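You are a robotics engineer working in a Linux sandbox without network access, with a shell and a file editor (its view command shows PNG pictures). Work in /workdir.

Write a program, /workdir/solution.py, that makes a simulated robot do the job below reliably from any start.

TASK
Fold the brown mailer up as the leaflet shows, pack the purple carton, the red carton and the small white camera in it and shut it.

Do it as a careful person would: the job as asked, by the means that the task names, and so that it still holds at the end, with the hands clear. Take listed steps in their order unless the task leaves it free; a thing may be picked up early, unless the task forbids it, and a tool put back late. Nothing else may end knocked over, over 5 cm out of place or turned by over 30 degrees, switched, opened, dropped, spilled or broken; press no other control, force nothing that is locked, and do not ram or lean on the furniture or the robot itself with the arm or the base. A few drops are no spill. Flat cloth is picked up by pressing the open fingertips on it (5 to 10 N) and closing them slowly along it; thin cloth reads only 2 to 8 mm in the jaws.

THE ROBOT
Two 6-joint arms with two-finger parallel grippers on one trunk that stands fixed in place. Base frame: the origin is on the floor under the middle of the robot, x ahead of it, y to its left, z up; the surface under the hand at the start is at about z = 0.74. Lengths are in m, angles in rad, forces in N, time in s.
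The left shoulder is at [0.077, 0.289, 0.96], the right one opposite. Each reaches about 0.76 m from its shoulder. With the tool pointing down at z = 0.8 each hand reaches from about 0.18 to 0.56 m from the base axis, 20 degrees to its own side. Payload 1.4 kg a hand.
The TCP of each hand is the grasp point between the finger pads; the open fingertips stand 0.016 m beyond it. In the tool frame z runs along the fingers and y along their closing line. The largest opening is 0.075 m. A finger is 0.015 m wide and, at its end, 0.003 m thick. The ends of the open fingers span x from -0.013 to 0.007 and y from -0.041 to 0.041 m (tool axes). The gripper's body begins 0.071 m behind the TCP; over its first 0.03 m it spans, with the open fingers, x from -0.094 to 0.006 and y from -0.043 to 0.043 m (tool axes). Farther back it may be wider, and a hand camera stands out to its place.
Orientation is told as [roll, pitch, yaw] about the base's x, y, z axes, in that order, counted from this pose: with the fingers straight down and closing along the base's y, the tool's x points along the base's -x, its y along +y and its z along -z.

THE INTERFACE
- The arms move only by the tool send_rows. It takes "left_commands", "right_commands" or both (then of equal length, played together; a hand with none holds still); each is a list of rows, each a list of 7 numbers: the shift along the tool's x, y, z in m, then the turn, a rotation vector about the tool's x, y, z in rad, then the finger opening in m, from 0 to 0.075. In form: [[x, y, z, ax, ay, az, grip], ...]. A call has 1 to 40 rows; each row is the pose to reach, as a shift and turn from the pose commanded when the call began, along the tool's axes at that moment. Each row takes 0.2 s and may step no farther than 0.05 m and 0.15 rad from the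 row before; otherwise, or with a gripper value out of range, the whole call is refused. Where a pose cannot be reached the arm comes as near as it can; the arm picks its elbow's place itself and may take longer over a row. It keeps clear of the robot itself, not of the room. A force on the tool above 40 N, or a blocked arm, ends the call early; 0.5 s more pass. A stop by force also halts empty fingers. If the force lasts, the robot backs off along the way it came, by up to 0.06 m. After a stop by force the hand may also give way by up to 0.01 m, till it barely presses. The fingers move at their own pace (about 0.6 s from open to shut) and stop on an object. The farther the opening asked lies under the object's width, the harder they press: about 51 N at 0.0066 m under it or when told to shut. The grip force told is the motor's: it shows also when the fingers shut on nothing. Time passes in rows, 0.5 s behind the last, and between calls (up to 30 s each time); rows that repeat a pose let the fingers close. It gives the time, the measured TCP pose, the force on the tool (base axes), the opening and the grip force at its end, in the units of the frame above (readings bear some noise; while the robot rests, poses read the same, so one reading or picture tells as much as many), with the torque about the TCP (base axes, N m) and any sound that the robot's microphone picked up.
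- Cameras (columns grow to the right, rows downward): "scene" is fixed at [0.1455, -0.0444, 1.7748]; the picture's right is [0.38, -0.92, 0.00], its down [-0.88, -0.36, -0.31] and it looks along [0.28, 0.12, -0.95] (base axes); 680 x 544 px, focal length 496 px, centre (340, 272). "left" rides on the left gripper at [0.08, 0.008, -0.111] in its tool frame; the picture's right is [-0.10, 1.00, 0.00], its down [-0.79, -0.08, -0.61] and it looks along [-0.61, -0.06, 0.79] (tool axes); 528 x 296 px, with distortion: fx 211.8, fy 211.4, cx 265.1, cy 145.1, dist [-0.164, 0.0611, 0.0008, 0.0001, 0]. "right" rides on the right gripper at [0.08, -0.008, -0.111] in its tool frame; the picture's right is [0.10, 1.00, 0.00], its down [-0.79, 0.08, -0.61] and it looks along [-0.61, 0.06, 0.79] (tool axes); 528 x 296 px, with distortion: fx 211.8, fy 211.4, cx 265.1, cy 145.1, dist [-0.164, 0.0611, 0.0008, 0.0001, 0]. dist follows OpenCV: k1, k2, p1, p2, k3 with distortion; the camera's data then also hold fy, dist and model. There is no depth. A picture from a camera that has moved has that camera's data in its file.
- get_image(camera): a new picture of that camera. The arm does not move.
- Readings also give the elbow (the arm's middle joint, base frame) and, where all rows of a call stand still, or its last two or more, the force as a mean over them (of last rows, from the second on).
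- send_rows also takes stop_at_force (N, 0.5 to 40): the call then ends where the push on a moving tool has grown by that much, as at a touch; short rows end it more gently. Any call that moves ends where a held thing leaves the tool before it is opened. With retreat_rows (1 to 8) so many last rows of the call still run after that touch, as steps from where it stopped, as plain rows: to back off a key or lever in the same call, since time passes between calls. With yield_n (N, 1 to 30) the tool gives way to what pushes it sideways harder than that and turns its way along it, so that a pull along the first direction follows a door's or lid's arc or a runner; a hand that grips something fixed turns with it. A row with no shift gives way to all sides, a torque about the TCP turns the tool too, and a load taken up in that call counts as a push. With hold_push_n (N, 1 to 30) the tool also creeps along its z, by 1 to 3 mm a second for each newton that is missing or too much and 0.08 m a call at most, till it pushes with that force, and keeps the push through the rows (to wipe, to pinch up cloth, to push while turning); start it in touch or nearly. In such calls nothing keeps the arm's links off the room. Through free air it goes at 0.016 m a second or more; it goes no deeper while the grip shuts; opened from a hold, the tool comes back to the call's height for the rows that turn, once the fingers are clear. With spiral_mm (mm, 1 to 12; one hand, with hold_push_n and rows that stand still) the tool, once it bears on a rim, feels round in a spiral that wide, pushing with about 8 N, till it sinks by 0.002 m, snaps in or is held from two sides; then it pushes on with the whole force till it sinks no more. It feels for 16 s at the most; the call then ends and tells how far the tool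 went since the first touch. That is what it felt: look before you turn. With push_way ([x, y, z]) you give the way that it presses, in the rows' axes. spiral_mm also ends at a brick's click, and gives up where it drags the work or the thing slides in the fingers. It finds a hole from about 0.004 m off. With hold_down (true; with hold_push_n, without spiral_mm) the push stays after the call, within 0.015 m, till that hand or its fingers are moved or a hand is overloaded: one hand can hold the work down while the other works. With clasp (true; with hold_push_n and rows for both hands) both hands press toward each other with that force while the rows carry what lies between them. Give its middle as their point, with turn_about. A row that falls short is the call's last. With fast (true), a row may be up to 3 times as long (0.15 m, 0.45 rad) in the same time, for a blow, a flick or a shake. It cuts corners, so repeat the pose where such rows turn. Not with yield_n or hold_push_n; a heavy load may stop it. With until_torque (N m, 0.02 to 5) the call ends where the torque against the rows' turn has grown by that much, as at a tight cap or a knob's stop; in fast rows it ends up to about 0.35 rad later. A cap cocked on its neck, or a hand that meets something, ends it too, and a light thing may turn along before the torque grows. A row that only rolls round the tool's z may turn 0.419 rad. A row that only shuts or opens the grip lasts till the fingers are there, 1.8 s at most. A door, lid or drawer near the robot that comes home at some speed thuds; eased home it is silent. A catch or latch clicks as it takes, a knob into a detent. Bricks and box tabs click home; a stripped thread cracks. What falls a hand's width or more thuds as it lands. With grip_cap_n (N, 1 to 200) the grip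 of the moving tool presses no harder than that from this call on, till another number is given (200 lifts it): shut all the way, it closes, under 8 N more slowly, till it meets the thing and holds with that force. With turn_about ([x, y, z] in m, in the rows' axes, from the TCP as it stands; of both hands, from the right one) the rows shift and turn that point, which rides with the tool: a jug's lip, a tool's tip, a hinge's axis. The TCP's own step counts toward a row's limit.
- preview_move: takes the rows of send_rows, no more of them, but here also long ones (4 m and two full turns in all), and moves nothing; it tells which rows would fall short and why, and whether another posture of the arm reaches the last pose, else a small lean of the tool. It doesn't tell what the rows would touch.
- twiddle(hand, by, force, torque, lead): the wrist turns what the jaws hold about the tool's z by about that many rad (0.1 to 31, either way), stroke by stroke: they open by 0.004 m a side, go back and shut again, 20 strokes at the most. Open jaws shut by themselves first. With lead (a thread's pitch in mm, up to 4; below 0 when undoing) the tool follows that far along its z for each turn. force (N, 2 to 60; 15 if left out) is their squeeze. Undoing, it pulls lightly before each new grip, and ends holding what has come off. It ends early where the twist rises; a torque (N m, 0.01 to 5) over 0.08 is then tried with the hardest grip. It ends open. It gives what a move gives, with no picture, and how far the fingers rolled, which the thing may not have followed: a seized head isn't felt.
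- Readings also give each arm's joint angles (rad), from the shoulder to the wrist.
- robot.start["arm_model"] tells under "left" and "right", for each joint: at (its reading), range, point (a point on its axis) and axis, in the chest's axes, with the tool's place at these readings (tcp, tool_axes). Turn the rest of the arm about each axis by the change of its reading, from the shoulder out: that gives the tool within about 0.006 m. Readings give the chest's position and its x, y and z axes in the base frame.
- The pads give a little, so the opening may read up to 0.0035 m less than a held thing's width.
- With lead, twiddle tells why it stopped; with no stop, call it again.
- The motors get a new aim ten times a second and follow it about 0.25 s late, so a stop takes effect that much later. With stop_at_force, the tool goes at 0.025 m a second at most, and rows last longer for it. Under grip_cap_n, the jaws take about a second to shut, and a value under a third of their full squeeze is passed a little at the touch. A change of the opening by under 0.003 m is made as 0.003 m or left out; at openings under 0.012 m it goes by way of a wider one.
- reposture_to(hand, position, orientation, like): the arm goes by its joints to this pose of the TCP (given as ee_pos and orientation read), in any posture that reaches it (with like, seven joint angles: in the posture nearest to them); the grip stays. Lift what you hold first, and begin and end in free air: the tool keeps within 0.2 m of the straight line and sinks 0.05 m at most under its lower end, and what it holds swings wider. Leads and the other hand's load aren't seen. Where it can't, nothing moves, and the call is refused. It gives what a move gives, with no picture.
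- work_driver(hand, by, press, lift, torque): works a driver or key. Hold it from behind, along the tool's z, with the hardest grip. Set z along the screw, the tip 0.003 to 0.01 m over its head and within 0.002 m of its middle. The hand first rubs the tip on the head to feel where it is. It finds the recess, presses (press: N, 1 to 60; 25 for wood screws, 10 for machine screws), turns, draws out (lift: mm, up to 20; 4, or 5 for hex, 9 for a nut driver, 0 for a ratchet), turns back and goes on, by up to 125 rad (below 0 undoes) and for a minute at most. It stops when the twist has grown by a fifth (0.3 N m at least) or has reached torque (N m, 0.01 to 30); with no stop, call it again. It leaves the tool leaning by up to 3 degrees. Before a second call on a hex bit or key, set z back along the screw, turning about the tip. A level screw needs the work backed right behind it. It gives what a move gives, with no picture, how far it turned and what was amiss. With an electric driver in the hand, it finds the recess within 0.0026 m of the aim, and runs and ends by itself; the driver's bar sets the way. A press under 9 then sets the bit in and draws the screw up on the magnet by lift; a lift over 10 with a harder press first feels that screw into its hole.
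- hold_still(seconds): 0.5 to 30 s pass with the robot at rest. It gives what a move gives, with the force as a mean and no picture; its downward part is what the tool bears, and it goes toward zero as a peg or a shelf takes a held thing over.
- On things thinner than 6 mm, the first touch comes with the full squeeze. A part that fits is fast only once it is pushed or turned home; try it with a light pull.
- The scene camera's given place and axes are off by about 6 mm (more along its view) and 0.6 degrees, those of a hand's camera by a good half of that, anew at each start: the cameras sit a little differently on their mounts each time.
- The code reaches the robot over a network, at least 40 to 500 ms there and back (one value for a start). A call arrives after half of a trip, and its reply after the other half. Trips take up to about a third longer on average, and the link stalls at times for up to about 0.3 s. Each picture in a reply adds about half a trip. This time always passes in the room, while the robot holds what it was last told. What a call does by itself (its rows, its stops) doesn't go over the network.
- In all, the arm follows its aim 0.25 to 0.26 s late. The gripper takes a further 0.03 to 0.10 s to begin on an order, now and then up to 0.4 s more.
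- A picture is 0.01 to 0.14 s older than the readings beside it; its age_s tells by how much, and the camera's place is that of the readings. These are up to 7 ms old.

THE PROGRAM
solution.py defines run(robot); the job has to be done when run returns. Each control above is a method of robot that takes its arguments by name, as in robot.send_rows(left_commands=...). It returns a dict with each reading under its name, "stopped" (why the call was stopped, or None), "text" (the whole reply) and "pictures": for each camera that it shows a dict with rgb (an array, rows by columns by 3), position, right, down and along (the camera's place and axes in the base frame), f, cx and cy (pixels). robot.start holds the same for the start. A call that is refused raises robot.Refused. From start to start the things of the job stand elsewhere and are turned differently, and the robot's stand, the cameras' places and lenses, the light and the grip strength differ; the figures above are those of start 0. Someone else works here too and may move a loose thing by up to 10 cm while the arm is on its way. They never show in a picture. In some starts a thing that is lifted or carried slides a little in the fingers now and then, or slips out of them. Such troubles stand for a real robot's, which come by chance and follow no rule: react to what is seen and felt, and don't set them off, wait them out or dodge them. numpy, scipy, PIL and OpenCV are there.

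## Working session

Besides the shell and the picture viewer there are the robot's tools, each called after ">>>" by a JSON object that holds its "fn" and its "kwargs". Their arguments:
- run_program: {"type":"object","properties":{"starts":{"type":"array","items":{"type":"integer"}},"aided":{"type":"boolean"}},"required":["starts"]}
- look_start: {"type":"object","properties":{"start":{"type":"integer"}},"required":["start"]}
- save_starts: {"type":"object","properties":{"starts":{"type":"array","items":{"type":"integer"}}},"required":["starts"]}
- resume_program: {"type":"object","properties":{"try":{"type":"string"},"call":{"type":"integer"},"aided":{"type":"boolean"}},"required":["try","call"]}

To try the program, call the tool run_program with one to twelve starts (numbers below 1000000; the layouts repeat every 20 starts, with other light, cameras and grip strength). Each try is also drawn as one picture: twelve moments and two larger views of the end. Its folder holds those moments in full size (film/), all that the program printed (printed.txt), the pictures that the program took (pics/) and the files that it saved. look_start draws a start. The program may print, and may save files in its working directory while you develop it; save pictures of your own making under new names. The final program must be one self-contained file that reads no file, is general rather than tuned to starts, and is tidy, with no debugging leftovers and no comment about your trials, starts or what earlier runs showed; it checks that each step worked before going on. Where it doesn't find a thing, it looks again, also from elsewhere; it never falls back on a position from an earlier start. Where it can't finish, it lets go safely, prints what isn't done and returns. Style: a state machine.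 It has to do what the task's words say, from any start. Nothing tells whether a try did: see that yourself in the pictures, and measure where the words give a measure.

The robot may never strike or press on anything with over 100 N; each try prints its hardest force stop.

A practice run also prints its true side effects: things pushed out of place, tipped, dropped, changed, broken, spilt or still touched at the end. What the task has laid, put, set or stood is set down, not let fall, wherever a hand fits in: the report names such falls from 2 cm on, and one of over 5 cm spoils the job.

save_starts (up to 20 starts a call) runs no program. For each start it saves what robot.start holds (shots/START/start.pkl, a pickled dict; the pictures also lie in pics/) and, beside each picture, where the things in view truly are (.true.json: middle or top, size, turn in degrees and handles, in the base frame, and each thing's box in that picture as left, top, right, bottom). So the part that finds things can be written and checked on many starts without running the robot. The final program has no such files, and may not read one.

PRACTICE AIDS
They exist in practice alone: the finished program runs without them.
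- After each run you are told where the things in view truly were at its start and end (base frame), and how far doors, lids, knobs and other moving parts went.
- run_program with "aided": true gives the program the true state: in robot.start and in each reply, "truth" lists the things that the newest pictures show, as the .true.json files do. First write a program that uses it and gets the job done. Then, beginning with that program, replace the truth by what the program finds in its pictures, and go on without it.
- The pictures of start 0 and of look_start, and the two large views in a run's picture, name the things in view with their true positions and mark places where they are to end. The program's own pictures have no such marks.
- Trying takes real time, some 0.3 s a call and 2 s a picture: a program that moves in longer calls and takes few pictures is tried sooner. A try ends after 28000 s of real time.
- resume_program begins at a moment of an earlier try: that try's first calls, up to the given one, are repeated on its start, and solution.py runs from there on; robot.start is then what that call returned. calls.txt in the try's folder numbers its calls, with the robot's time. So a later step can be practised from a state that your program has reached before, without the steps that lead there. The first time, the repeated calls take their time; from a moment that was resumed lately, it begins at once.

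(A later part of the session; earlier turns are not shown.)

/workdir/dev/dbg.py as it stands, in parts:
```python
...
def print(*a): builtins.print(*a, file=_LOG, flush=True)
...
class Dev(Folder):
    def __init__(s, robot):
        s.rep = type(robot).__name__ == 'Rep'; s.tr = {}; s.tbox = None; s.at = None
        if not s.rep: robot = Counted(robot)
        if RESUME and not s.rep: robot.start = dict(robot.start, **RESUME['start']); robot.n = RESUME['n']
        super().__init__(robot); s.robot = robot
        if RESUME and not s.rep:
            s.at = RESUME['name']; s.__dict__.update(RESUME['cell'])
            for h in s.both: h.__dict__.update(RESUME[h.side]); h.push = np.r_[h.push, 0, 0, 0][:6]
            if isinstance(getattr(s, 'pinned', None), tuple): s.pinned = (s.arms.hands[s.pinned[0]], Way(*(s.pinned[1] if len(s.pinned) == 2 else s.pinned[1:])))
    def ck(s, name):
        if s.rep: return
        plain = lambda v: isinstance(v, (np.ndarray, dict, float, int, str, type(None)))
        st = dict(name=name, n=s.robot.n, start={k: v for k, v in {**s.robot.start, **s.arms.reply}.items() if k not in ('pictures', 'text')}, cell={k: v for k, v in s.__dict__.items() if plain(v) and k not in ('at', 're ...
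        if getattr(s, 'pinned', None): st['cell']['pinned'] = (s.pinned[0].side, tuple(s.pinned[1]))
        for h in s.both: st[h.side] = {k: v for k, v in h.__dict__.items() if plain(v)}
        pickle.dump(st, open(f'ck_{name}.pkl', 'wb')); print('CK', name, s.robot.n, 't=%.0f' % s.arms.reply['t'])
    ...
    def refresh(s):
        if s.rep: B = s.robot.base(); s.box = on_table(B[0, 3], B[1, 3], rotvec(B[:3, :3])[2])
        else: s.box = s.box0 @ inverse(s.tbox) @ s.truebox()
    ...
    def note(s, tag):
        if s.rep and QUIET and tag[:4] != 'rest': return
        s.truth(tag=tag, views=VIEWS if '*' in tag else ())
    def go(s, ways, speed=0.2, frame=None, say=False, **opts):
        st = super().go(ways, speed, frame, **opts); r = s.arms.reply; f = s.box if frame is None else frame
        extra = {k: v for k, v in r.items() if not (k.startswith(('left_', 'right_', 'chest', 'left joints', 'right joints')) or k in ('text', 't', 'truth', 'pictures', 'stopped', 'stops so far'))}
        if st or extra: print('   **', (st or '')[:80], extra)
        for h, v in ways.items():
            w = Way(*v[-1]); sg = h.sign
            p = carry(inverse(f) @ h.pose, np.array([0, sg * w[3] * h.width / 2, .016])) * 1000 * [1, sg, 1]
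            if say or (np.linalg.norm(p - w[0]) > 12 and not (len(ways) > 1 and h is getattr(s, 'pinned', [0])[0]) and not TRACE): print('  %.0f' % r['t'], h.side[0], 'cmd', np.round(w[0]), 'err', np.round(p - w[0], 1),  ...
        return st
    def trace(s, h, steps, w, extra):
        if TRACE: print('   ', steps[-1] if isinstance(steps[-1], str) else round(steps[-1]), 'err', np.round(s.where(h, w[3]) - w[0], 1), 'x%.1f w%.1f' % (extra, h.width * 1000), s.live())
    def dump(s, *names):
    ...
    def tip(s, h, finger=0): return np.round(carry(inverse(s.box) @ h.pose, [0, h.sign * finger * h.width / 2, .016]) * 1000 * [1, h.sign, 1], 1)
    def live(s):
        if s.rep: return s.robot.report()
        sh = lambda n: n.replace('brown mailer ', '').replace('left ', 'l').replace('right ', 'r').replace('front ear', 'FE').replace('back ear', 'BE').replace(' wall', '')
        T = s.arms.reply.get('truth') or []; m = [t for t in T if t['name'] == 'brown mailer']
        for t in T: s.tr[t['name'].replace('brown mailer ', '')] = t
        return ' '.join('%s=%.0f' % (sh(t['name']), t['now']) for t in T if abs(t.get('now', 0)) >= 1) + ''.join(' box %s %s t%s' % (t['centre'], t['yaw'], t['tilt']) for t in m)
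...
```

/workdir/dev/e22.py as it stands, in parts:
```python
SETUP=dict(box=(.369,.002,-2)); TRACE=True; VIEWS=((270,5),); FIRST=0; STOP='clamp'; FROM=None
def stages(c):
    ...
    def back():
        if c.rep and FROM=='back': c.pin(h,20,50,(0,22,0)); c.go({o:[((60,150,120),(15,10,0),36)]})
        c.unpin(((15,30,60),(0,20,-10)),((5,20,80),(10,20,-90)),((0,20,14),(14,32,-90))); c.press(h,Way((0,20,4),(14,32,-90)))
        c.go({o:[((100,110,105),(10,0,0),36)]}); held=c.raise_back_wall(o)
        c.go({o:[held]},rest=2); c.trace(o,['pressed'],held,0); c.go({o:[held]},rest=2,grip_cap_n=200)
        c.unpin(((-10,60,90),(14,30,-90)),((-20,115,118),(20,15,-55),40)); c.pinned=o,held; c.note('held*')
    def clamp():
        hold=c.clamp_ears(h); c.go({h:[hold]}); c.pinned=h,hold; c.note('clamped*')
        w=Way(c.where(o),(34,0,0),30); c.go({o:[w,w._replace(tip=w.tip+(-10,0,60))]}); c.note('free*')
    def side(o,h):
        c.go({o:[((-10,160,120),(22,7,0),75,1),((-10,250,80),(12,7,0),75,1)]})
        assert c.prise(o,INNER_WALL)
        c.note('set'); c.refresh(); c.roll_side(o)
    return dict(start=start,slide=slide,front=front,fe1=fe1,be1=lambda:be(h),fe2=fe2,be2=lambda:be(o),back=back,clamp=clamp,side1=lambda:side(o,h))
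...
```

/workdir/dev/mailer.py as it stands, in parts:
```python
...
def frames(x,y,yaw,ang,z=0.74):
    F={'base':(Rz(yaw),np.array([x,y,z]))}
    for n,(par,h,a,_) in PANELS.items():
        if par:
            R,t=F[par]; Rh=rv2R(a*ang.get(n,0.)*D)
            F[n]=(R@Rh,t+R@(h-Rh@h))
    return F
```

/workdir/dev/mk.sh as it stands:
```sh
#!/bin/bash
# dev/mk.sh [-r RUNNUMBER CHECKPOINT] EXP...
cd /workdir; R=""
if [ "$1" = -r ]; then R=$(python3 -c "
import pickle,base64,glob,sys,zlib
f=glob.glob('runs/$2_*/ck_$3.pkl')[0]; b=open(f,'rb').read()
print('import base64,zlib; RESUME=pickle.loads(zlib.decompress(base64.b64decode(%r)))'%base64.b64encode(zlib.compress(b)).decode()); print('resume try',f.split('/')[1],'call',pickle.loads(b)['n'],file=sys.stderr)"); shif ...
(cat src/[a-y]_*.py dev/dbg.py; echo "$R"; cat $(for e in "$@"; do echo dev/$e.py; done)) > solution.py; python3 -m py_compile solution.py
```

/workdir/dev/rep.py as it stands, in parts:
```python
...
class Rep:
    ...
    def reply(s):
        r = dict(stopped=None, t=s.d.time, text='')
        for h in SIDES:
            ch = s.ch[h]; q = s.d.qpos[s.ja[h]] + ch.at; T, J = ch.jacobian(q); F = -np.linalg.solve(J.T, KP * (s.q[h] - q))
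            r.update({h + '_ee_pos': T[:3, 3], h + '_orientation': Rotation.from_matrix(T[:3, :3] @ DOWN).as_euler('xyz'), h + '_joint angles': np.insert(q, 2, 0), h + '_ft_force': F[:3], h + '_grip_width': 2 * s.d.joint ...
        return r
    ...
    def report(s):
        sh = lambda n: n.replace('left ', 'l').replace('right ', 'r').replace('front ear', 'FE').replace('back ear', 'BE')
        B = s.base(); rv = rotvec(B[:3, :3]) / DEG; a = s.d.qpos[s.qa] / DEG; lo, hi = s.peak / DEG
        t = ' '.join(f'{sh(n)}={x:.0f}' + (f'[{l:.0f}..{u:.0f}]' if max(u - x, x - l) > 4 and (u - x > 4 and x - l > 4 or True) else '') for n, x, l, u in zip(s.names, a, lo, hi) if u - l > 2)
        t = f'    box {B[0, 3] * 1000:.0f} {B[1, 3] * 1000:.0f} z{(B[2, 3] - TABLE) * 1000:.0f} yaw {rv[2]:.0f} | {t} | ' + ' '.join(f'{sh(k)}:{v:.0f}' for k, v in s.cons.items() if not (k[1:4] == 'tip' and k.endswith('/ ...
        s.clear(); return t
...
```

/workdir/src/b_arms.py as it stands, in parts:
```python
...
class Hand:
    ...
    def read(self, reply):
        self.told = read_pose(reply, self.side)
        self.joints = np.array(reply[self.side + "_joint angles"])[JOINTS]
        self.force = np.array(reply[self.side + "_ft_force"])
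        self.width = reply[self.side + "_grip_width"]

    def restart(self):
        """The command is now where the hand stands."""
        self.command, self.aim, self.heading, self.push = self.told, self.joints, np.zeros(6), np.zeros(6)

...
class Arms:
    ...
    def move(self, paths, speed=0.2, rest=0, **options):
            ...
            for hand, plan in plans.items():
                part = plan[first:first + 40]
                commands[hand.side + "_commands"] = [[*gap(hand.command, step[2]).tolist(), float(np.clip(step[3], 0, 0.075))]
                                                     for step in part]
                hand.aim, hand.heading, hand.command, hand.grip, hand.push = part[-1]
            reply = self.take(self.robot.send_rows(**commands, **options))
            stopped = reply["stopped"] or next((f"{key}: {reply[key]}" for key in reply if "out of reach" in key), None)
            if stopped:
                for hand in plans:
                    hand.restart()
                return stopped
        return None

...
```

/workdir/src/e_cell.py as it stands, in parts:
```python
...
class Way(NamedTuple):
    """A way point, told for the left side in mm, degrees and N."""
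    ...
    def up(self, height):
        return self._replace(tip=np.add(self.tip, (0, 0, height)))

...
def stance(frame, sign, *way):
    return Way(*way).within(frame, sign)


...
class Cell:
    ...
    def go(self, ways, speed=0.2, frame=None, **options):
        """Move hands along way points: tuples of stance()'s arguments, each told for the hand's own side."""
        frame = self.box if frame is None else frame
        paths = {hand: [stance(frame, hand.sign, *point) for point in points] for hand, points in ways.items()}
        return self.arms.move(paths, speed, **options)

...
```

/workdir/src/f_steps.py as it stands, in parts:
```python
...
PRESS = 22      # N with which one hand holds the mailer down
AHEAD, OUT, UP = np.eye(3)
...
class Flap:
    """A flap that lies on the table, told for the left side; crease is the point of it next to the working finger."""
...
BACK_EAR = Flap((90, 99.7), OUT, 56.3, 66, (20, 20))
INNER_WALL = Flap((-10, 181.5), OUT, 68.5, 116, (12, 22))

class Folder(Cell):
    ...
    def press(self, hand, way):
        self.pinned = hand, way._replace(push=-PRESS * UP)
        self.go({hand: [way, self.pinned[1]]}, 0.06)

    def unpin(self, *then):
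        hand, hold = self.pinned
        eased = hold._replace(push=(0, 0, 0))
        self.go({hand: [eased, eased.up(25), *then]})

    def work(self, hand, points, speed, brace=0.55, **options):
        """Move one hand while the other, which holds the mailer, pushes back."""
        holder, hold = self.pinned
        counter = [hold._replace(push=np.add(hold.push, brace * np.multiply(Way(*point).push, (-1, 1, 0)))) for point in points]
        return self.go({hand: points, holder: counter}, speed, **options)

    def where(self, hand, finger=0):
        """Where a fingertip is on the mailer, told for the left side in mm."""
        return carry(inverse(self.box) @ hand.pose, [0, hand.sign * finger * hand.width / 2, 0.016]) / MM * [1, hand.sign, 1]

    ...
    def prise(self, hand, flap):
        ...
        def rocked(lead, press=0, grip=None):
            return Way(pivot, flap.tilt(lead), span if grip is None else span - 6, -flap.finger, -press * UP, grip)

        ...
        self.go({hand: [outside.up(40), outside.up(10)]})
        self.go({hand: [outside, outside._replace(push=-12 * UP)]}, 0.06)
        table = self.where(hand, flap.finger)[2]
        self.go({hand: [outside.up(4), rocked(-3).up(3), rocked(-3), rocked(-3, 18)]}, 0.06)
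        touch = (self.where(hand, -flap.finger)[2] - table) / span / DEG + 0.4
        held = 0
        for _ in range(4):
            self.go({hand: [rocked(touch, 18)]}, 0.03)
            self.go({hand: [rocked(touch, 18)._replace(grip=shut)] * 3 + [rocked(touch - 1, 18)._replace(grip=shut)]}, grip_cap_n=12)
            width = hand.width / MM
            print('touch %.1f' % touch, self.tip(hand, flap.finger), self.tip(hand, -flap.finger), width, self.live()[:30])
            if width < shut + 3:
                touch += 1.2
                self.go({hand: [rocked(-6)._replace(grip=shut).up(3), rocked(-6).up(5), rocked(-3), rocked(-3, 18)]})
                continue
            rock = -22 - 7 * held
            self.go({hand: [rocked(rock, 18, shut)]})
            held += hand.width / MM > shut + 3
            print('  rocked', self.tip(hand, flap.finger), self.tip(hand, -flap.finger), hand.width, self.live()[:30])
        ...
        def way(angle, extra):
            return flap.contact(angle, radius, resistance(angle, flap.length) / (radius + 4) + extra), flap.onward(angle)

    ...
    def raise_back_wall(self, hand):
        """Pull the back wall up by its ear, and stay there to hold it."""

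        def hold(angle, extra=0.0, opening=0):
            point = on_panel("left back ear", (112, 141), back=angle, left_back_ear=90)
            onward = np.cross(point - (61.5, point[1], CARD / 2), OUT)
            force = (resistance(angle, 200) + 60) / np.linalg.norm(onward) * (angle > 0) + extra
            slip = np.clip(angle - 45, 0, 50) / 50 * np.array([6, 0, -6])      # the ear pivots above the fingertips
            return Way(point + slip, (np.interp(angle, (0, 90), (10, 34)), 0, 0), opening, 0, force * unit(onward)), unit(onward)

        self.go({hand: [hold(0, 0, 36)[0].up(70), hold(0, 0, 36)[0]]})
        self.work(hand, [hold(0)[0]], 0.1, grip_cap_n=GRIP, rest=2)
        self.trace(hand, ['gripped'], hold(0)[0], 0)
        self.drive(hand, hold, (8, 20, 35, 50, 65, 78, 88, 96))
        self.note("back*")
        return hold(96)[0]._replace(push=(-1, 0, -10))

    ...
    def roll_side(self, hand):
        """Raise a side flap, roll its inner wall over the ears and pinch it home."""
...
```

```bash
cd /workdir && sed -i 's/_replace(push=(-1, 0, -10))/_replace(push=(1, 0, -9))/' src/f_steps.py && dev/mk.sh -r 035 be2 e22
```

```text
resume try 035_start11 call 146
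```

>>> {"fn": "resume_program", "kwargs": {"try": "035_start11", "call": 146, "aided": true}}

```text
start 11: the program ran to its end; ended at 213 s after 34 calls; force stops 0; side effects: mailer is still touched; mailer left front ear is still touched; mailer left back ear is still touched; mailer left side is still touched; picture: runs/036_start11/film.png
truly, at the start (base frame, m): brown mailer middle [0.369, 0.002, 0.741], turned -92.0 degrees; purple carton middle [0.495, -0.225, 0.748], turned -86.0 degrees; brown mailer inside top [0.373, 0.002, 0.743], turned -92.0 degrees; red carton middle [0.634, -0.232, 0.748], turned -119.0 degrees; small white camera middle [0.483, 0.225, 0.754], turned -85.0 degrees; brown mailer right wall top middle [0.363, -0.176, 0.741], turned to 0.0 degrees (shut 90.0, open 0.0); brown mailer right inner wall middle [0.362, -0.214, 0.741], turned to 0.0 degrees (shut 90.0, open 0.0); brown mailer left front ear middle [0.277, 0.133, 0.741], turned to -0.0 degrees (shut 90.0, open 0.0); brown mailer right outer wall middle [0.364, -0.137, 0.741], turned to 0.0 degrees (shut 90.0, open 0.0); brown mailer left outer wall middle [0.373, 0.141, 0.741], turned to 0.0 degrees (shut 90.0, open 0.0); brown mailer left wall top middle [0.375, 0.18, 0.741], turned to 0.0 degrees (shut 90.0, open 0.0); brown mailer left inner wall middle [0.376, 0.218, 0.741], turned to 0.0 degrees (shut 90.0, open 0.0); brown mailer right front ear middle [0.269, -0.122, 0.741], turned to -0.0 degrees (shut 90.0, open 0.0); brown mailer right back ear middle [0.46, -0.129, 0.741], turned to 0.0 degrees (shut 90.0, open 0.0); brown mailer front wall middle [0.272, 0.005, 0.741], turned to 0.0 degrees (shut 90.0, open 0.0); travel bottle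 middle [0.495, -0.32, 0.782], turned -115.0 degrees
truly, at the end (base frame, m): brown mailer middle [0.382, 0.0, 0.742], turned -94.0 degrees; purple carton middle [0.495, -0.225, 0.748], turned -86.0 degrees; brown mailer inside top [0.386, 0.0, 0.743], turned -94.0 degrees; red carton middle [0.634, -0.232, 0.748], turned -119.0 degrees; small white camera middle [0.487, 0.223, 0.754], turned -88.0 degrees; brown mailer left front ear middle [0.353, 0.103, 0.777], turned to 88.7 degrees (shut 90.0, open 0.0); brown mailer left outer wall middle [0.391, 0.139, 0.741], turned to 0.0 degrees (shut 90.0, open 0.0); brown mailer left back ear middle [0.421, 0.099, 0.775], turned to 88.3 degrees (shut 90.0, open 0.0); brown mailer right lid wing middle [0.433, -0.122, 0.873], turned to -1.4 degrees (shut 90.0, open 0.0); brown mailer right front ear middle [0.339, -0.096, 0.778], turned to 93.2 degrees (shut 90.0, open 0.0); brown mailer right back ear middle [0.408, -0.102, 0.775], turned to 88.4 degrees (shut 90.0, open 0.0); brown mailer left wall top middle [0.394, 0.178, 0.742], turned to 0.0 degrees (shut 90.0, open 0.0); brown mailer right outer wall middle [0.373, -0.139, 0.742], turned to 0.0 degrees (shut 90.0, open 0.0); brown mailer front wall middle [0.318, 0.004, 0.777], turned to 86.3 degrees (shut 90.0, open 0.0); brown mailer left inner wall middle [0.396, 0.216, 0.742], turned to -0.0 degrees (shut 90.0, open 0.0); brown mailer back wall middle [0.442, -0.004, 0.777], turned to 92.0 degrees (shut 90.0, open 0.0)
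truly, parts that move: brown mailer right wall top turns from 90 (shut) to 0 (open) degrees: 0 at the start, 0 to 0 on the way, 0 at the end; brown mailer right inner wall turns from 90 (shut) to 0 (open) degrees: 0 at the start, 0 to 0 on the way, -0 at the end; brown mailer left front ear turns from 90 (shut) to 0 (open) degrees: -0 at the start, -8 to 163.6 on the way, 88.7 at the end; brown mailer right outer wall turns from 90 (shut) to 0 (open) degrees: 0 at the start, 0 to 0.1 on the way, 0 at the end; brown mailer left outer wall turns from 90 (shut) to 0 (open) degrees: 0 at the start, 0 to 0.1 on the way, 0 at the end; brown mailer left wall top turns from 90 (shut) to 0 (open) degrees: 0 at the start, 0 to 0 on the way, 0 at the end; brown mailer left inner wall turns from 90 (shut) to 0 (open) degrees: 0 at the start, 0 to 0 on the way, -0 at the end; brown mailer right front ear turns from 90 (shut) to 0 (open) degrees: -0 at the start, -8 to 164.7 on the way, 93.2 at the end
```

```bash
cd /workdir && cut -c1-170 $(ls -d runs/* | tail -1)/out.txt
```

```text
-- back
    gripped err [-3.2 -1.4 -5.5] x0.0 w2.7 rBE=90 front=80 lFE=93 lBE=90 rFE=93 box [0.385, 0.002, 0.741] -92.0 t0
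    20 err [  2.4  -1.4 -10.9] x1.1 w2.7 rBE=90 front=80 lFE=93 back=11 lBE=90 rFE=93 box [0.385, 0.002, 0.741] -92.0 t0
    50 err [-0.1  2.8 -8. ] x1.1 w2.7 rBE=90 front=80 lFE=93 back=35 lBE=90 rFE=93 box [0.381, 0.0, 0.741] -94.0 t0
    78 err [4.5 2.1 1. ] x1.8 w2.7 rBE=90 front=80 lFE=93 back=55 rFE=93 lBE=90 box [0.381, 0.0, 0.741] -94.0 t0
    96 err [-5.9  2.9  1.3] x1.3 w3.0 rBE=89 rFE=93 front=80 back=78 lFE=93 lBE=90 box [0.381, 0.0, 0.741] -94.0 t0
back*    box [0.381, 0.0, 0.741] -94.0 0 rBE=88 back wall=86
    pressed err [-14.    6.3  -8.4] x0.0 w2.7 rBE=88 rFE=93 back=91 front=80 lBE=90 lFE=93 rlid wing=-2 lid=-2 box [0.381, 0.0, 0.741] -94.0 t0
held*    box [0.382, 0.0, 0.741] -94.0 0 
CK back 166 t=196
-- clamp
    across err [-1.8  0.6 -3. ] x0.0 w2.4 rBE=88 lFE=89 lBE=88 rFE=93 rlid wing=-2 back=91 front=79 box [0.382, 0.0, 0.741] -94.0 t0
    down err [-7.1 -0.2  2. ] x0.0 w2.4 rBE=88 lFE=89 lBE=89 rFE=93 rlid wing=-2 back=91 front=80 box [0.382, 0.0, 0.741] -94.0 t0
    down err [-6.9 -0.2 -6.3] x0.0 w2.7 rBE=88 lFE=89 lBE=89 rFE=93 rlid wing=-2 back=92 front=86 box [0.382, 0.0, 0.741] -94.0 t0
    down err [ -7.9   0.  -12.8] x0.0 w3.0 rBE=88 lFE=89 lBE=88 rFE=93 rlid wing=-2 back=92 front=86 box [0.382, 0.0, 0.741] -94.0 t0
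    hard err [ -8.7   0.5 -13.2] x0.0 w2.1 rBE=88 lFE=89 lBE=89 rFE=93 rlid wing=-2 back=92 front=86 box [0.382, 0.0, 0.741] -94.0 t0
clamped*    box [0.382, 0.0, 0.741] -94.0 0 
free*    box [0.382, 0.0, 0.742] -94.0 0 
CK clamp 180 t=212
```

```bash
cd /workdir && ls runs/036_start11/pics/*.png | tr '\n' ' ' | sed 's/runs\/036_start11\/pics\///g'; cat dev/mont.py
```

```text
173_right.png 174_left.png 175_right.png 187_scene.png 188_left.png 189_right.png 193_scene.png 194_left.png 195_right.png 204_scene.png 205_left.png 206_right.png 208_scene.png 209_left.png 210_right.png import sys,cv2,glob,numpy as np,os
# usage: mont.py run scale cols [crop x0,y0,x1,y1 | -] names...
run=sys.argv[1]
d=sorted(glob.glob('/workdir/runs/*'))[-1] if run=='last' else glob.glob('/workdir/runs/%s*'%run)[0]
sc=float(sys.argv[2]); cols=int(sys.argv[3]); crop=None if sys.argv[4]=='-' else list(map(int,sys.argv[4].split(',')))
fs=[]
for n in sys.argv[5:]:
    if ':' in n:
        cam,sl=n.split(':',1); al=sorted(glob.glob(d+'/pics/*_%s.png'%cam)) if cam!='film' else sorted(glob.glob(d+'/film/*.png'))
        if ',' in sl or ':' not in sl: fs+=[al[int(i)] for i in sl.split(',') if i]
        else: fs+=al[slice(*[int(x) if x else None for x in sl.split(':')])]
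    else: fs+=sorted(glob.glob(d+'/pics/%s*.png'%n))
ims=[]
for f in fs:
    im=cv2.imread(f)
    if crop and im.shape[0]>400: im=im[crop[1]:crop[3],crop[0]:crop[2]]
    im=(255*(im/255.)**0.8).astype(np.uint8)
    ims.append((f,im))
W=int(ims[0][1].shape[1]*sc); out=[]
for f,im in ims:
    im=cv2.resize(im,(W,int(im.shape[0]*W/im.shape[1])),interpolation=cv2.INTER_CUBIC if W>im.shape[1] else cv2.INTER_AREA)
    cv2.putText(im,os.path.basename(f)[:-4],(4,14),0,0.45,(0,255,255),1); out.append(im)
rows=[]
for i in range(0,len(out),cols):
    r=out[i:i+cols]; H=max(x.shape[0] for x in r)
    r=[np.pad(x,((0,H-x.shape[0]),(0,0),(0,0))) for x in r]+[np.zeros((H,W,3),np.uint8)]*(cols-len(r))
    rows.append(np.hstack(r))
cv2.imwrite('/workdir/tmp/a.png',np.vstack(rows))
```

```bash
cd /workdir && python3 dev/mont.py 036 1.15 2 - 188 189 205 206 209 210
```

```text
(no output)
```

View /workdir/tmp/a.png

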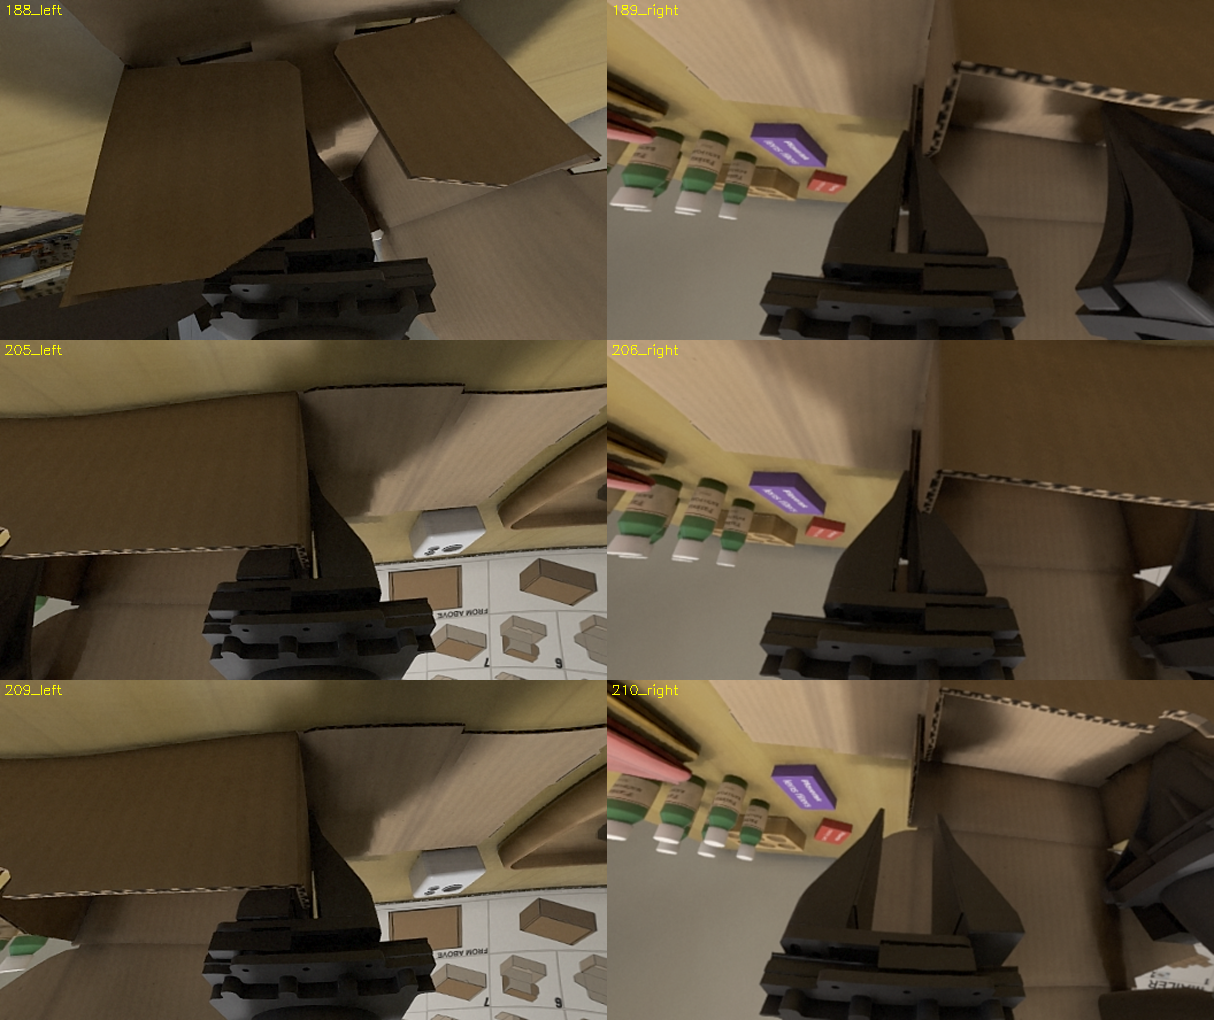

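```bash
cd /workdir
python3 - <<'EOF'
p='dev/e22.py'; s=open(p).read()
s=s.replace("STOP='clamp'","STOP='side1'").replace("c.note('set'); c.refresh(); c.roll_side(o)","c.note('set'); c.refresh(); c.ck('set1'); c.roll_side(o)")
open(p,'w').write(s)
p='dev/dbg.py'; s=open(p).read()
s=s.replace("if TRACE: print('   ', steps[-1] if isinstance(steps[-1], str) else round(steps[-1]), 'err', np.round(s.where(h, w[3]) - w[0], 1), 'x%.1f w%.1f' % (extra, h.width * 1000), s.live())",
"if TRACE: print('   ', steps[-1] if isinstance(steps[-1], str) else round(steps[-1]), 'err', np.round(s.where(h, w[3]) - w[0], 1), 'x%.1f w%.1f' % (extra, h.width * 1000), s.news())")
s=s.replace("    def live(s):","""    def news(s):
        if s.rep: return s.robot.report()
        now = dict(x.split('=') for x in s.live().replace('lid wing', 'W').replace('left', 'l').split(' ') if '=' in x); m = s.tr.get('brown mailer', {}); now['box'] = '%s,%s,%s' % (m['centre'][0], m['centre'][1], m['yaw']) if m else ''
        old = getattr(s, 'old', {}); s.old = {**old, **now}
        return ' '.join(f'{k}={v}' for k, v in now.items() if old.get(k) != v)
    def live(s):""")
open(p,'w').write(s)
EOF
dev/mk.sh -r 036 clamp e22
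```

```text
resume try 036_start11 call 180
```

>>> {"fn": "resume_program", "kwargs": {"try": "036_start11", "call": 180, "aided": true}}

```text
start 11: the program ran to its end; ended at 285 s after 55 calls; force stops 0; side effects: mailer right front ear is still touched; mailer left front ear is still touched; mailer left back ear is still touched; mailer right back ear is still touched; picture: runs/037_start11/film.png
truly, at the start (base frame, m): brown mailer middle [0.369, 0.002, 0.741], turned -92.0 degrees; purple carton middle [0.495, -0.225, 0.748], turned -86.0 degrees; brown mailer inside top [0.373, 0.002, 0.743], turned -92.0 degrees; red carton middle [0.634, -0.232, 0.748], turned -119.0 degrees; small white camera middle [0.483, 0.225, 0.754], turned -85.0 degrees; brown mailer right wall top middle [0.363, -0.176, 0.741], turned to 0.0 degrees (shut 90.0, open 0.0); brown mailer right inner wall middle [0.362, -0.214, 0.741], turned to 0.0 degrees (shut 90.0, open 0.0); brown mailer left front ear middle [0.277, 0.133, 0.741], turned to -0.0 degrees (shut 90.0, open 0.0); brown mailer right outer wall middle [0.364, -0.137, 0.741], turned to 0.0 degrees (shut 90.0, open 0.0); brown mailer left outer wall middle [0.373, 0.141, 0.741], turned to 0.0 degrees (shut 90.0, open 0.0); brown mailer left wall top middle [0.375, 0.18, 0.741], turned to 0.0 degrees (shut 90.0, open 0.0); brown mailer left inner wall middle [0.376, 0.218, 0.741], turned to 0.0 degrees (shut 90.0, open 0.0); brown mailer right front ear middle [0.269, -0.122, 0.741], turned to -0.0 degrees (shut 90.0, open 0.0); brown mailer right back ear middle [0.46, -0.129, 0.741], turned to 0.0 degrees (shut 90.0, open 0.0); brown mailer front wall middle [0.272, 0.005,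 0.741], turned to 0.0 degrees (shut 90.0, open 0.0); travel bottle middle [0.495, -0.32, 0.782], turned -115.0 degrees
truly, at the end (base frame, m): brown mailer middle [0.395, 0.011, 0.746], turned -88.0 degrees; purple carton middle [0.496, -0.225, 0.748], turned -87.0 degrees; red carton middle [0.634, -0.232, 0.748], turned -119.0 degrees; small white camera middle [0.487, 0.223, 0.754], turned -88.0 degrees; brown mailer right front ear middle [0.359, -0.083, 0.782], turned to 103.4 degrees (shut 90.0, open 0.0); brown mailer left front ear middle [0.355, 0.11, 0.782], turned to 90.6 degrees (shut 90.0, open 0.0); brown mailer left back ear middle [0.424, 0.112, 0.78], turned to 90.6 degrees (shut 90.0, open 0.0); brown mailer left outer wall middle [0.391, 0.15, 0.746], turned to 0.0 degrees (shut 90.0, open 0.0); brown mailer right back ear middle [0.43, -0.09, 0.78], turned to 84.6 degrees (shut 90.0, open 0.0); brown mailer right outer wall middle [0.398, -0.128, 0.747], turned to 0.4 degrees (shut 90.0, open 0.0); brown mailer left wall top middle [0.39, 0.189, 0.746], turned to 0.0 degrees (shut 90.0, open 0.0); brown mailer right wall top middle [0.4, -0.167, 0.747], turned to 0.9 degrees (shut 90.0, open 0.0); brown mailer front wall middle [0.33, 0.009, 0.78], turned to 85.5 degrees (shut 90.0, open 0.0); brown mailer left inner wall middle [0.388, 0.227, 0.745], turned to -0.0 degrees (shut 90.0, open 0.0); brown mailer back wall middle [0.455, 0.013, 0.782], turned to 91.1 degrees (shut 90.0, open 0.0); brown mailer right inner wall middle [0.401, -0.205, 0.75], turned to 3.1 degrees (shut 90.0, open 0.0)
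truly, parts that move: brown mailer right wall top turns from 90 (shut) to 0 (open) degrees: 0 at the start, -0.4 to 5.1 on the way, 0.9 at the end; brown mailer right inner wall turns from 90 (shut) to 0 (open) degrees: 0 at the start, 0 to 14.1 on the way, 3.1 at the end; brown mailer left front ear turns from 90 (shut) to 0 (open) degrees: -0 at the start, -0 to 92.8 on the way, 90.6 at the end; brown mailer right outer wall turns from 90 (shut) to 0 (open) degrees: 0 at the start, -0.1 to 3.8 on the way, 0.4 at the end; brown mailer left outer wall turns from 90 (shut) to 0 (open) degrees: 0 at the start, 0 to 0.1 on the way, 0 at the end; brown mailer left wall top turns from 90 (shut) to 0 (open) degrees: 0 at the start, 0 to 0 on the way, 0 at the end; brown mailer left inner wall turns from 90 (shut) to 0 (open) degrees: 0 at the start, 0 to 0 on the way, -0 at the end; brown mailer right front ear turns from 90 (shut) to 0 (open) degrees: -0 at the start, -0 to 109.7 on the way, 103.4 at the end
```

```bash
cd /workdir && cut -c1-170 $(ls -d runs/* | tail -1)/out.txt
```

```text
-- side1
touch 1.4 [-11.2 253.5   1.7] [-11.2 186.6   2.2] 66.9 rinner=1 lFE=89 lBE=88 front=8
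   **  {'the right forearm leant on something, up to 22 N': ''}
  rocked [  8.  234.1  17.6] [ 14.7 185.1   3.7] 0.0513 lFE=89 lBE=89 rBE=88 front=86 
   **  {'the right forearm leant on something, up to 22 N': ''}
touch 1.4 [-13.1 251.4   1.7] [-13.2 187.8   2.1] 63.6 rinner=2 lFE=89 lBE=89 front=8
   ** stopped in row 3 (right hand): the arm was blocked; the commanded pose is now th {'the right forearm leant on something, up to 13 N': '', 'stopped in row 3 (right h
  rocked [ -9.6 244.   24.3] [ -9.5 186.2   8. ] 0.06 rinner=13 lFE=89 lBE=89 rwall 
   **  {'the right forearm leant on something, up to 11 N': ''}
touch 1.4 [-14.6 251.9   0.7] [-14.8 180.2   1.4] 71.7 rinner=2 lFE=89 lBE=89 front=8
   ** stopped in row 4 (right hand): the arm was blocked; the commanded pose is now th {'the right forearm leant on something, up to 17 N': '', 'stopped in row 4 (right h
  rocked [-10.  244.2  25.2] [ -9.4 181.5   7.6] 0.0651 rinner=14 lFE=90 lBE=90 rwall 
   **  {'the right forearm leant on something, up to 10 N': ''}
set    box [0.389, 0.008, 0.742] -90.0 0 lFE=91 lBE=91 rinner wall=1 rwall top=-0
CK set1 203 t=256
    25 err [-3.4 -0.1 -4.4] x0.6 w51.0 lFE=91 rinner=4 lBE=90 top=2 router=4 front=86 back=92 rFE=93 box=0.389,0.014,-90.0
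    52 err [-0.3 -8.4 -0.5] x-0.4 w41.1 lFE=90 rinner=3 back=91 rW=1 box=0.391,0.013,-89.0
    78 err [-1.8 -7.4  0.3] x-1.4 w29.4 rBE=88 box=0.392,0.012,-89.0
    105 err [-2.8 -0.2 -5.9] x-1.7 w23.4 box=0.392,0.013,-89.0
raised*    box [0.392, 0.013, 0.744] -89.0 0 
    62 err [-1.7 -4.5 -0.2] x-0.6 w0.0 
    96 err [-4.4 -3.3 -2.1] x-1.1 w29.7 
    123 err [-3.9 -2.2 -4.9] x-1.8 w54.9 
    147 err [-5.3  0.9 -7.4] x-2.0 w71.4 
    172 err [-5.4 -0.2 -7.3] x-2.0 w71.4 
flat*    box [0.392, 0.013, 0.745] -89.0 1 
    200 err [-13.2   6.8 -15.5] x-1.5 w60.6 
    230 err [-4.2 -9.4 -1.7] x-1.5 w42.0 rFE=97 box=0.393,0.011,-89.0
half*    box [0.393, 0.011, 0.746] -89.0 1 
    243 err [ -6.1 -10.6  -4.4] x0.0 w31.2 rFE=100
    252 err [ -4.4 -13.1  -2.1] x0.0 w24.0 rFE=102
    260 err [ -2.8 -17.4  -0.6] x0.0 w18.3 rFE=106 rBE=89 box=0.394,0.01,-89.0
    266 err [ -2.2 -18.8  -0.2] x0.0 w13.2 rFE=110
    270 err [ -0.8 -17.3  -0.7] x0.0 w12.9 rFE=99 lFE=91 lBE=91 rBE=84 box=0.394,0.011,-88.0
down*    box [0.395, 0.011, 0.746] -88.0 1 rFE=103
CK side1 235 t=284
```

```bash
cd /workdir && ls runs/037_start11/film; grep -n "leant\|blocked" runs/037_start11/calls.txt | cut -c1-260 | head -5; python3 dev/mont.py 037 0.8 3 - film:8:11
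```

```text
00_170s.png
01_179s.png
02_189s.png
03_210s.png
04_227s.png
05_241s.png
06_254s.png
07_256s.png
08_267s.png
09_279s.png
10_284s.png
11_285s.png
```

View /workdir/runs/037_start11/film.png

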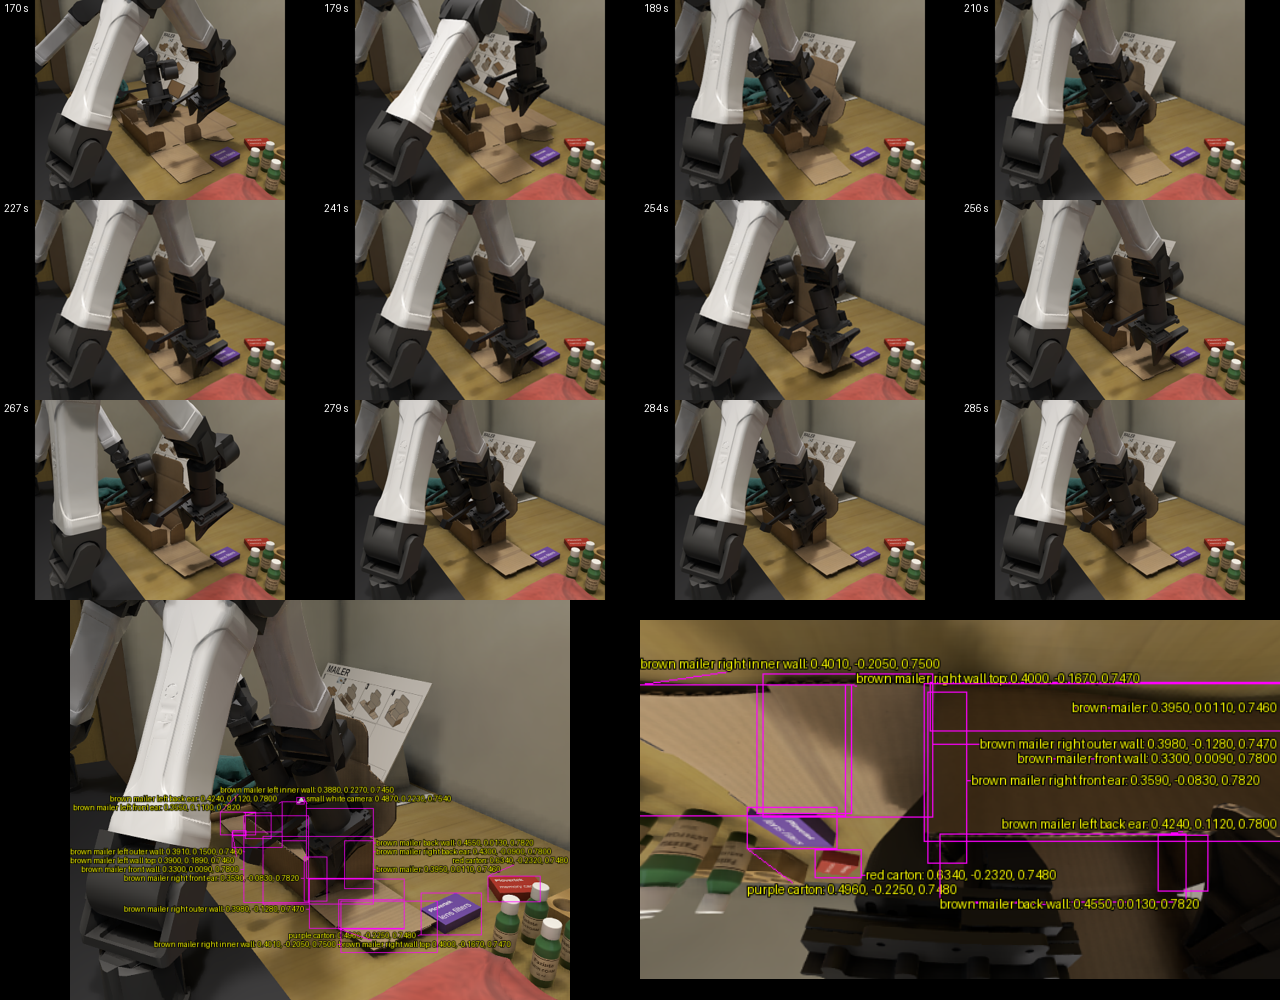

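```bash
cd /workdir && python3 -c "
import cv2,numpy as np
a=[cv2.imread('runs/037_start11/film/'+f) for f in ('05_241s.png','06_254s.png')]
print(a[0].shape)
a=[cv2.resize((255*(x/255.)**.7).astype(np.uint8),None,fx=1.0,fy=1.0) for x in a]
cv2.imwrite('tmp/a.png',np.hstack(a))"; tail -58 runs/037_start11/calls.txt | head -26 | cut -c1-200
```

```text
(400, 640, 3)
178 212.6 s get_image
179 212.7 s get_image
180 212.9 s get_image
181 213.0 s get_image
182 213.2 s get_image
183 214.9 s send_rows
184 215.9 s send_rows
185 217.3 s send_rows
186 220.1 s send_rows
187 221.1 s send_rows
188 227.3 s send_rows
189 229.3 s send_rows
190 231.5 s send_rows
191 233.3 s send_rows
192 234.3 s send_rows
193 240.5 s send_rows
194 241.9 s send_rows
195 243.9 s send_rows
196 245.7 s send_rows
197 246.8 s send_rows
198 253.0 s send_rows
199 254.4 s send_rows
200 256.4 s send_rows
201 256.5 s get_image
202 256.6 s get_image
203 256.8 s get_image
```

View /workdir/tmp/a.png

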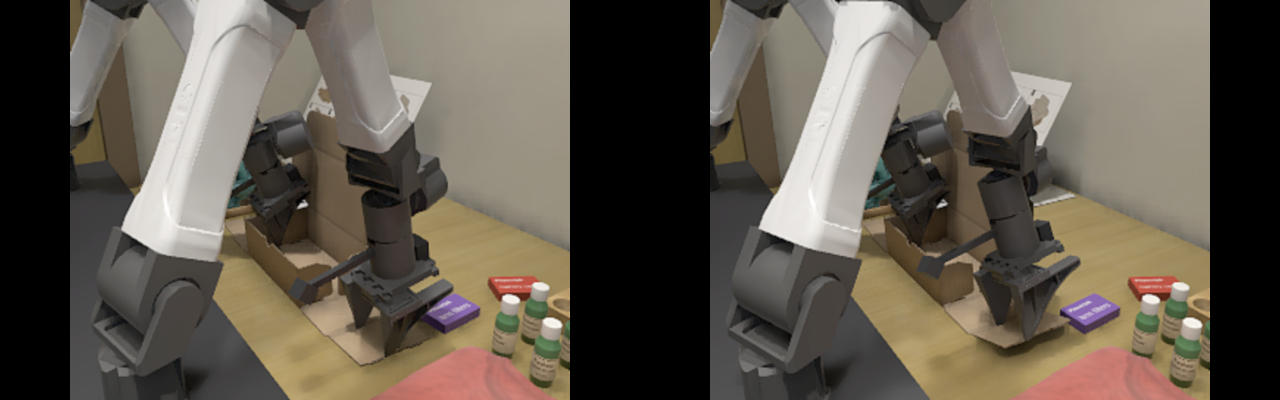

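```bash
cd /workdir
python3 - <<'EOF'
p='src/b_arms.py'; s=open(p).read()
s=s.replace("""                for hand in plans:
                    hand.restart()""","""                for hand in self.hands.values() if reply["stopped"] else plans:
                    hand.restart()""")
open(p,'w').write(s)
p='src/f_steps.py'; s=open(p).read()
s=s.replace("[rocked(touch, 18)._replace(grip=shut)] * 3 + [","[rocked(touch, 18)._replace(grip=shut)] + [")
s=s.replace("INNER_WALL = Flap((-10, 181.5), OUT, 68.5, 116, (12, 22))","INNER_WALL = Flap((-14, 181.5), OUT, 68.5, 116, (22, 22))")
s=s.replace("self.live()[:30]","self.news()")
s=s.replace("""        self.pinned = hand, way._replace(push=-PRESS * UP)
        self.go({hand: [way, self.pinned[1]]}, 0.06)
""","""        self.go({hand: [way]}, 0.06)
        self.hold(hand, way._replace(push=-PRESS * UP))

    def hold(self, hand, way):
        self.pinned, self.pinned_at = (hand, way), self.box
        self.go({hand: [way]}, 0.06)
""")
s=s.replace("""        self.go({hand: [eased, eased.up(25), *then]})""","""        self.go({hand: [eased, eased.up(25), *then]}, frame=self.pinned_at)""")
s=s.replace("""        counter = [hold._replace(push=np.add(hold.push, brace * np.multiply(Way(*point).push, (-1, 1, 0)))) for point in points]
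        return self.go({hand: points, holder: counter}, speed, **options)""","""        counter = [hold._replace(push=np.add(hold.push, brace * np.multiply(Way(*point).push, (-1, 1, 0)))) for point in points]
        return self.go({hand: points, holder: counter}, speed, {hand: self.box, holder: self.pinned_at}, **options)""")
open(p,'w').write(s)
p='src/e_cell.py'; s=open(p).read()
s=s.replace("""        paths = {hand: [stance(frame, hand.sign, *point) for point in points] for hand, points in ways.items()}""","""        frames = frame if isinstance(frame, dict) else dict.fromkeys(ways, frame)
        paths = {hand: [stance(frames[hand], hand.sign, *point) for point in points] for hand, points in ways.items()}""")
open(p,'w').write(s)
p='dev/dbg.py'; s=open(p).read()
s=s.replace("f = s.box if frame is None else frame","f = s.box if frame is None or isinstance(frame, dict) else frame")
s=s.replace("            if isinstance(getattr(s, 'pinned', None), tuple):","            s.__dict__.setdefault('pinned_at', s.box)\n            if isinstance(getattr(s, 'pinned', None), tuple):")
open(p,'w').write(s)
p='dev/e22.py'; s=open(p).read()
s=s.replace("c.pinned=o,held;","c.pinned=o,held; c.pinned_at=c.box;").replace("c.go({h:[hold]}); c.pinned=h,hold;","c.hold(h,hold);")
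s=s.replace("c.go({o:[((-10,160,120),(22,7,0),75,1),((-10,250,80),(12,7,0),75,1)]})","c.refresh(); c.go({o:[((-14,160,120),(24,7,0),75,1),((-14,250,80),(22,7,0),75,1)]})")
s=s.replace("    def side(o,h):\n","    def side(o,h):\n        if c.rep and FROM=='side1': c.go({h:[((0,99.7,110),(24,0,0),40),((0,99.7,8),(24,0,0),40),((0,99.7,8),(24,0,0),0)]}); c.hold(h,Way((0,99.7,4),(24,0,0),push=(0,0,-14)))\n")
open(p,'w').write(s)
EOF
A="angles={'front':98;'back':98;'front ear':93;'back ear':92}"
python3 dev/rep.py e22 "0.002,x=.382,yaw=-4,FROM='side1',STOP='side1',$A" | sed 's/[L]\(tip\|fin\)[+-]\/[l][BF]E:[0-9]\+ \?//g; s/base\/[lr][BF]E:[0-9]* \?//g' | cut -c1-220
```

```text
== 0.002,x=.382,yaw=-4,FROM='side1',STOP='side1',angles={'front':98;'back':98;'front ear':93;'back ear':92}
-- side1
touch 2.0 [-14.8 251.6   3.1] [-15.5 186.5   4.3] 65.12641229298987     box 383 -0 z0 yaw -4 | back=90 lid=-0 tuck=3 lFE=90 lBE=90 | Lfin-/tuck:2 Lfin-/lid:1 Lj5/tuck:2 Rtip+/table:16 Ltip+/louter:4 Rtip-/rtop:23 Rtip-/r
  rocked [-16.5 245.1  30.2] [-14.6 186.7   6. ] 0.0632313002172349     box 383 0 z0 yaw -4 | rinner=24[2..24] | Ltip+/louter:4 Rtip-/rinner:24 Rtip+/rinner:16 !Rcam~shelf=0
touch 2.0 [-14.5 251.5   3.2] [-15.1 183.8   4.3] 67.68128796439123     box 383 -0 z-0 yaw -4 | rinner=2[1..24] | Ltip+/louter:4 Rtip-/rinner:22 Rtip+/rinner:21 Rtip-/rtop:25 Rtip+/table:13 !Rcam~shelf=0 !Rbrk~shelf=9
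  rocked [-16.5 241.   37.9] [-13.9 184.8   5.8] 0.06470486310630201     box 383 0 z-0 yaw -4 | rinner=32[2..32] | Ltip+/louter:4 Rtip-/rtop:21 Rtip-/rinner:17 Rtip+/rinner:17 !Rcam~shelf=0
set     box 383 0 z-0 yaw -4 | rinner=12[12..32] | Ltip+/louter:4 Rtip-/rinner:19 Rtip+/rinner:18
    25 err [-0.6  1.2 -0.3] x0.1 w50.5     box 383 0 z-0 yaw -4 | router=6[0..6] rtop=2 | Ltip+/louter:3 Rtip+/table:4 Rtip+/rinner:1 
    52 err [-0.1  1.3  0.4] x0.2 w40.5     box 383 0 z-0 yaw -4 | router=14[6..14] rtop=15[2..15] rinner=21[12..21] | Ltip+/louter:3 Rtip+/rinner:2
    78 err [ 0.  -3.8  1. ] x-0.3 w30.3     box 383 0 z0 yaw -4 | router=38[14..38] rtop=19[15..19] rinner=25 | Ltip+/louter:3 Rtip+/rinner:1
    105 err [-0.3 -0.4  0.3] x-0.4 w22.1     box 383 0 z-0 yaw -4 | router=60[38..60] rtop=21 | Ltip+/louter:3 Rtip+/rinner:1
raised*     box 383 0 z-0 yaw -4 | router=31[31..60] rtop=11[11..21] rinner=17[17..26] | Ltip+/louter:3 Rtip+/rinner:2 
    62 err [-0.6 -2.4  0.9] x-0.4 w-0.0     box 383 0 z-0 yaw -4 | router=37[31..37] | Ltip+/louter:2 Rtip-/rinner:0
    96 err [-0.8  0.4 -1. ] x-0.3 w29.9     box 383 0 z-0 yaw -4 | router=63[37..63] rtop=17[11..17] rinner=20 | Ltip+/louter:2 Rtip-/rinner:1
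    123 err [-1.4  0.8 -1.6] x-0.4 w54.9     box 383 0 z-0 yaw -4 | router=77[63..77] rtop=26[17..26] rinner=26[20..26] | Ltip+/louter:2 Rtip-/rinner:1
    147 err [-1.6  1.  -1.8] x-0.5 w71.9     box 383 0 z-0 yaw -4 | router=80 rtop=40[26..40] rinner=32[26..32] | Ltip+/louter:3 Rtip-/rinner:2 rBE/router:0
    172 err [-1.7  4.1 -4.2] x-1.0 w70.0     box 383 0 z-0 yaw -4 | rtop=54[40..54] rinner=43[32..43] | Ltip+/louter:3 Rtip-/rinner:2
flat*     box 383 0 z-0 yaw -4 |  | 
    200 err [-1.   2.8 -2.5] x-0.4 w61.0     box 383 0 z-0 yaw -4 | router=87[79..87] rtop=66[54..66] rinner=51[43..51] | Ltip+/louter:3 Rtip+/router:4 Rtip-/rinner:2 rBE/router:0
    230 err [0.8 0.9 5. ] x0.3 w42.5     box 383 0 z-0 yaw -4 | router=91[84..91] rtop=71[66..71] rinner=67[51..67] | Ltip+/louter:3 Rtip-/rinner:4 Rtip+/router:7 rFE/rinner:4 rBE/rinner:4 rBE/router:1
half*     box 383 0 z-0 yaw -4 |  | 
    243 err [1.6 1.  7.2] x0.0 w32.3     box 383 0 z-0 yaw -4 | router=91 rtop=75 rinner=77[67..77] | Ltip+/louter:3 Rtip+/router:6 Rtip-/rinner:3 rFE/rinner:0 rBE/rinner:1 rBE/router:0
    252 err [2.1 1.1 8.1] x0.0 w25.3     box 383 0 z-0 yaw -4 | router=89 rtop=78 rinner=83[77..83] | Ltip+/louter:3 Rtip+/router:7 Rtip-/rinner:3 rFE/rinner:1 rBE/rinner:1
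    260 err [ 2.5 -0.1  8.8] x0.0 w19.1     box 383 0 z-0 yaw -4 | rinner=89[83..89] | rFE/rinner:2 rBE/rinner:1 Ltip+/louter:3 Rtip+/router:6 Rtip-/rinner:3 
    266 err [ 2.8 -1.2  8.9] x0.0 w14.4     box 383 0 z-0 yaw -4 | rinner=94[89..94] | rFE/rinner:1 rBE/rinner:1 Ltip+/louter:3 Rtip+/router:6 Rtip-/rinner:4 Rfin+/router:1
    270 err [ 3.3 -1.7  6.1] x0.0 w10.5     box 383 0 z-0 yaw -4 | rtop=90[80..93] rinner=90[88..96] | rFE/rinner:2 Ltip+/louter:3 Rtip+/router:5 Rfin+/router:2 Rtip-/rinner:4 rBE/router:0 Rfin-/rinner:1 LATCHED {'right'
down*     box 383 0 z-0 yaw -4 |  |  LATCHED {'right'}
```

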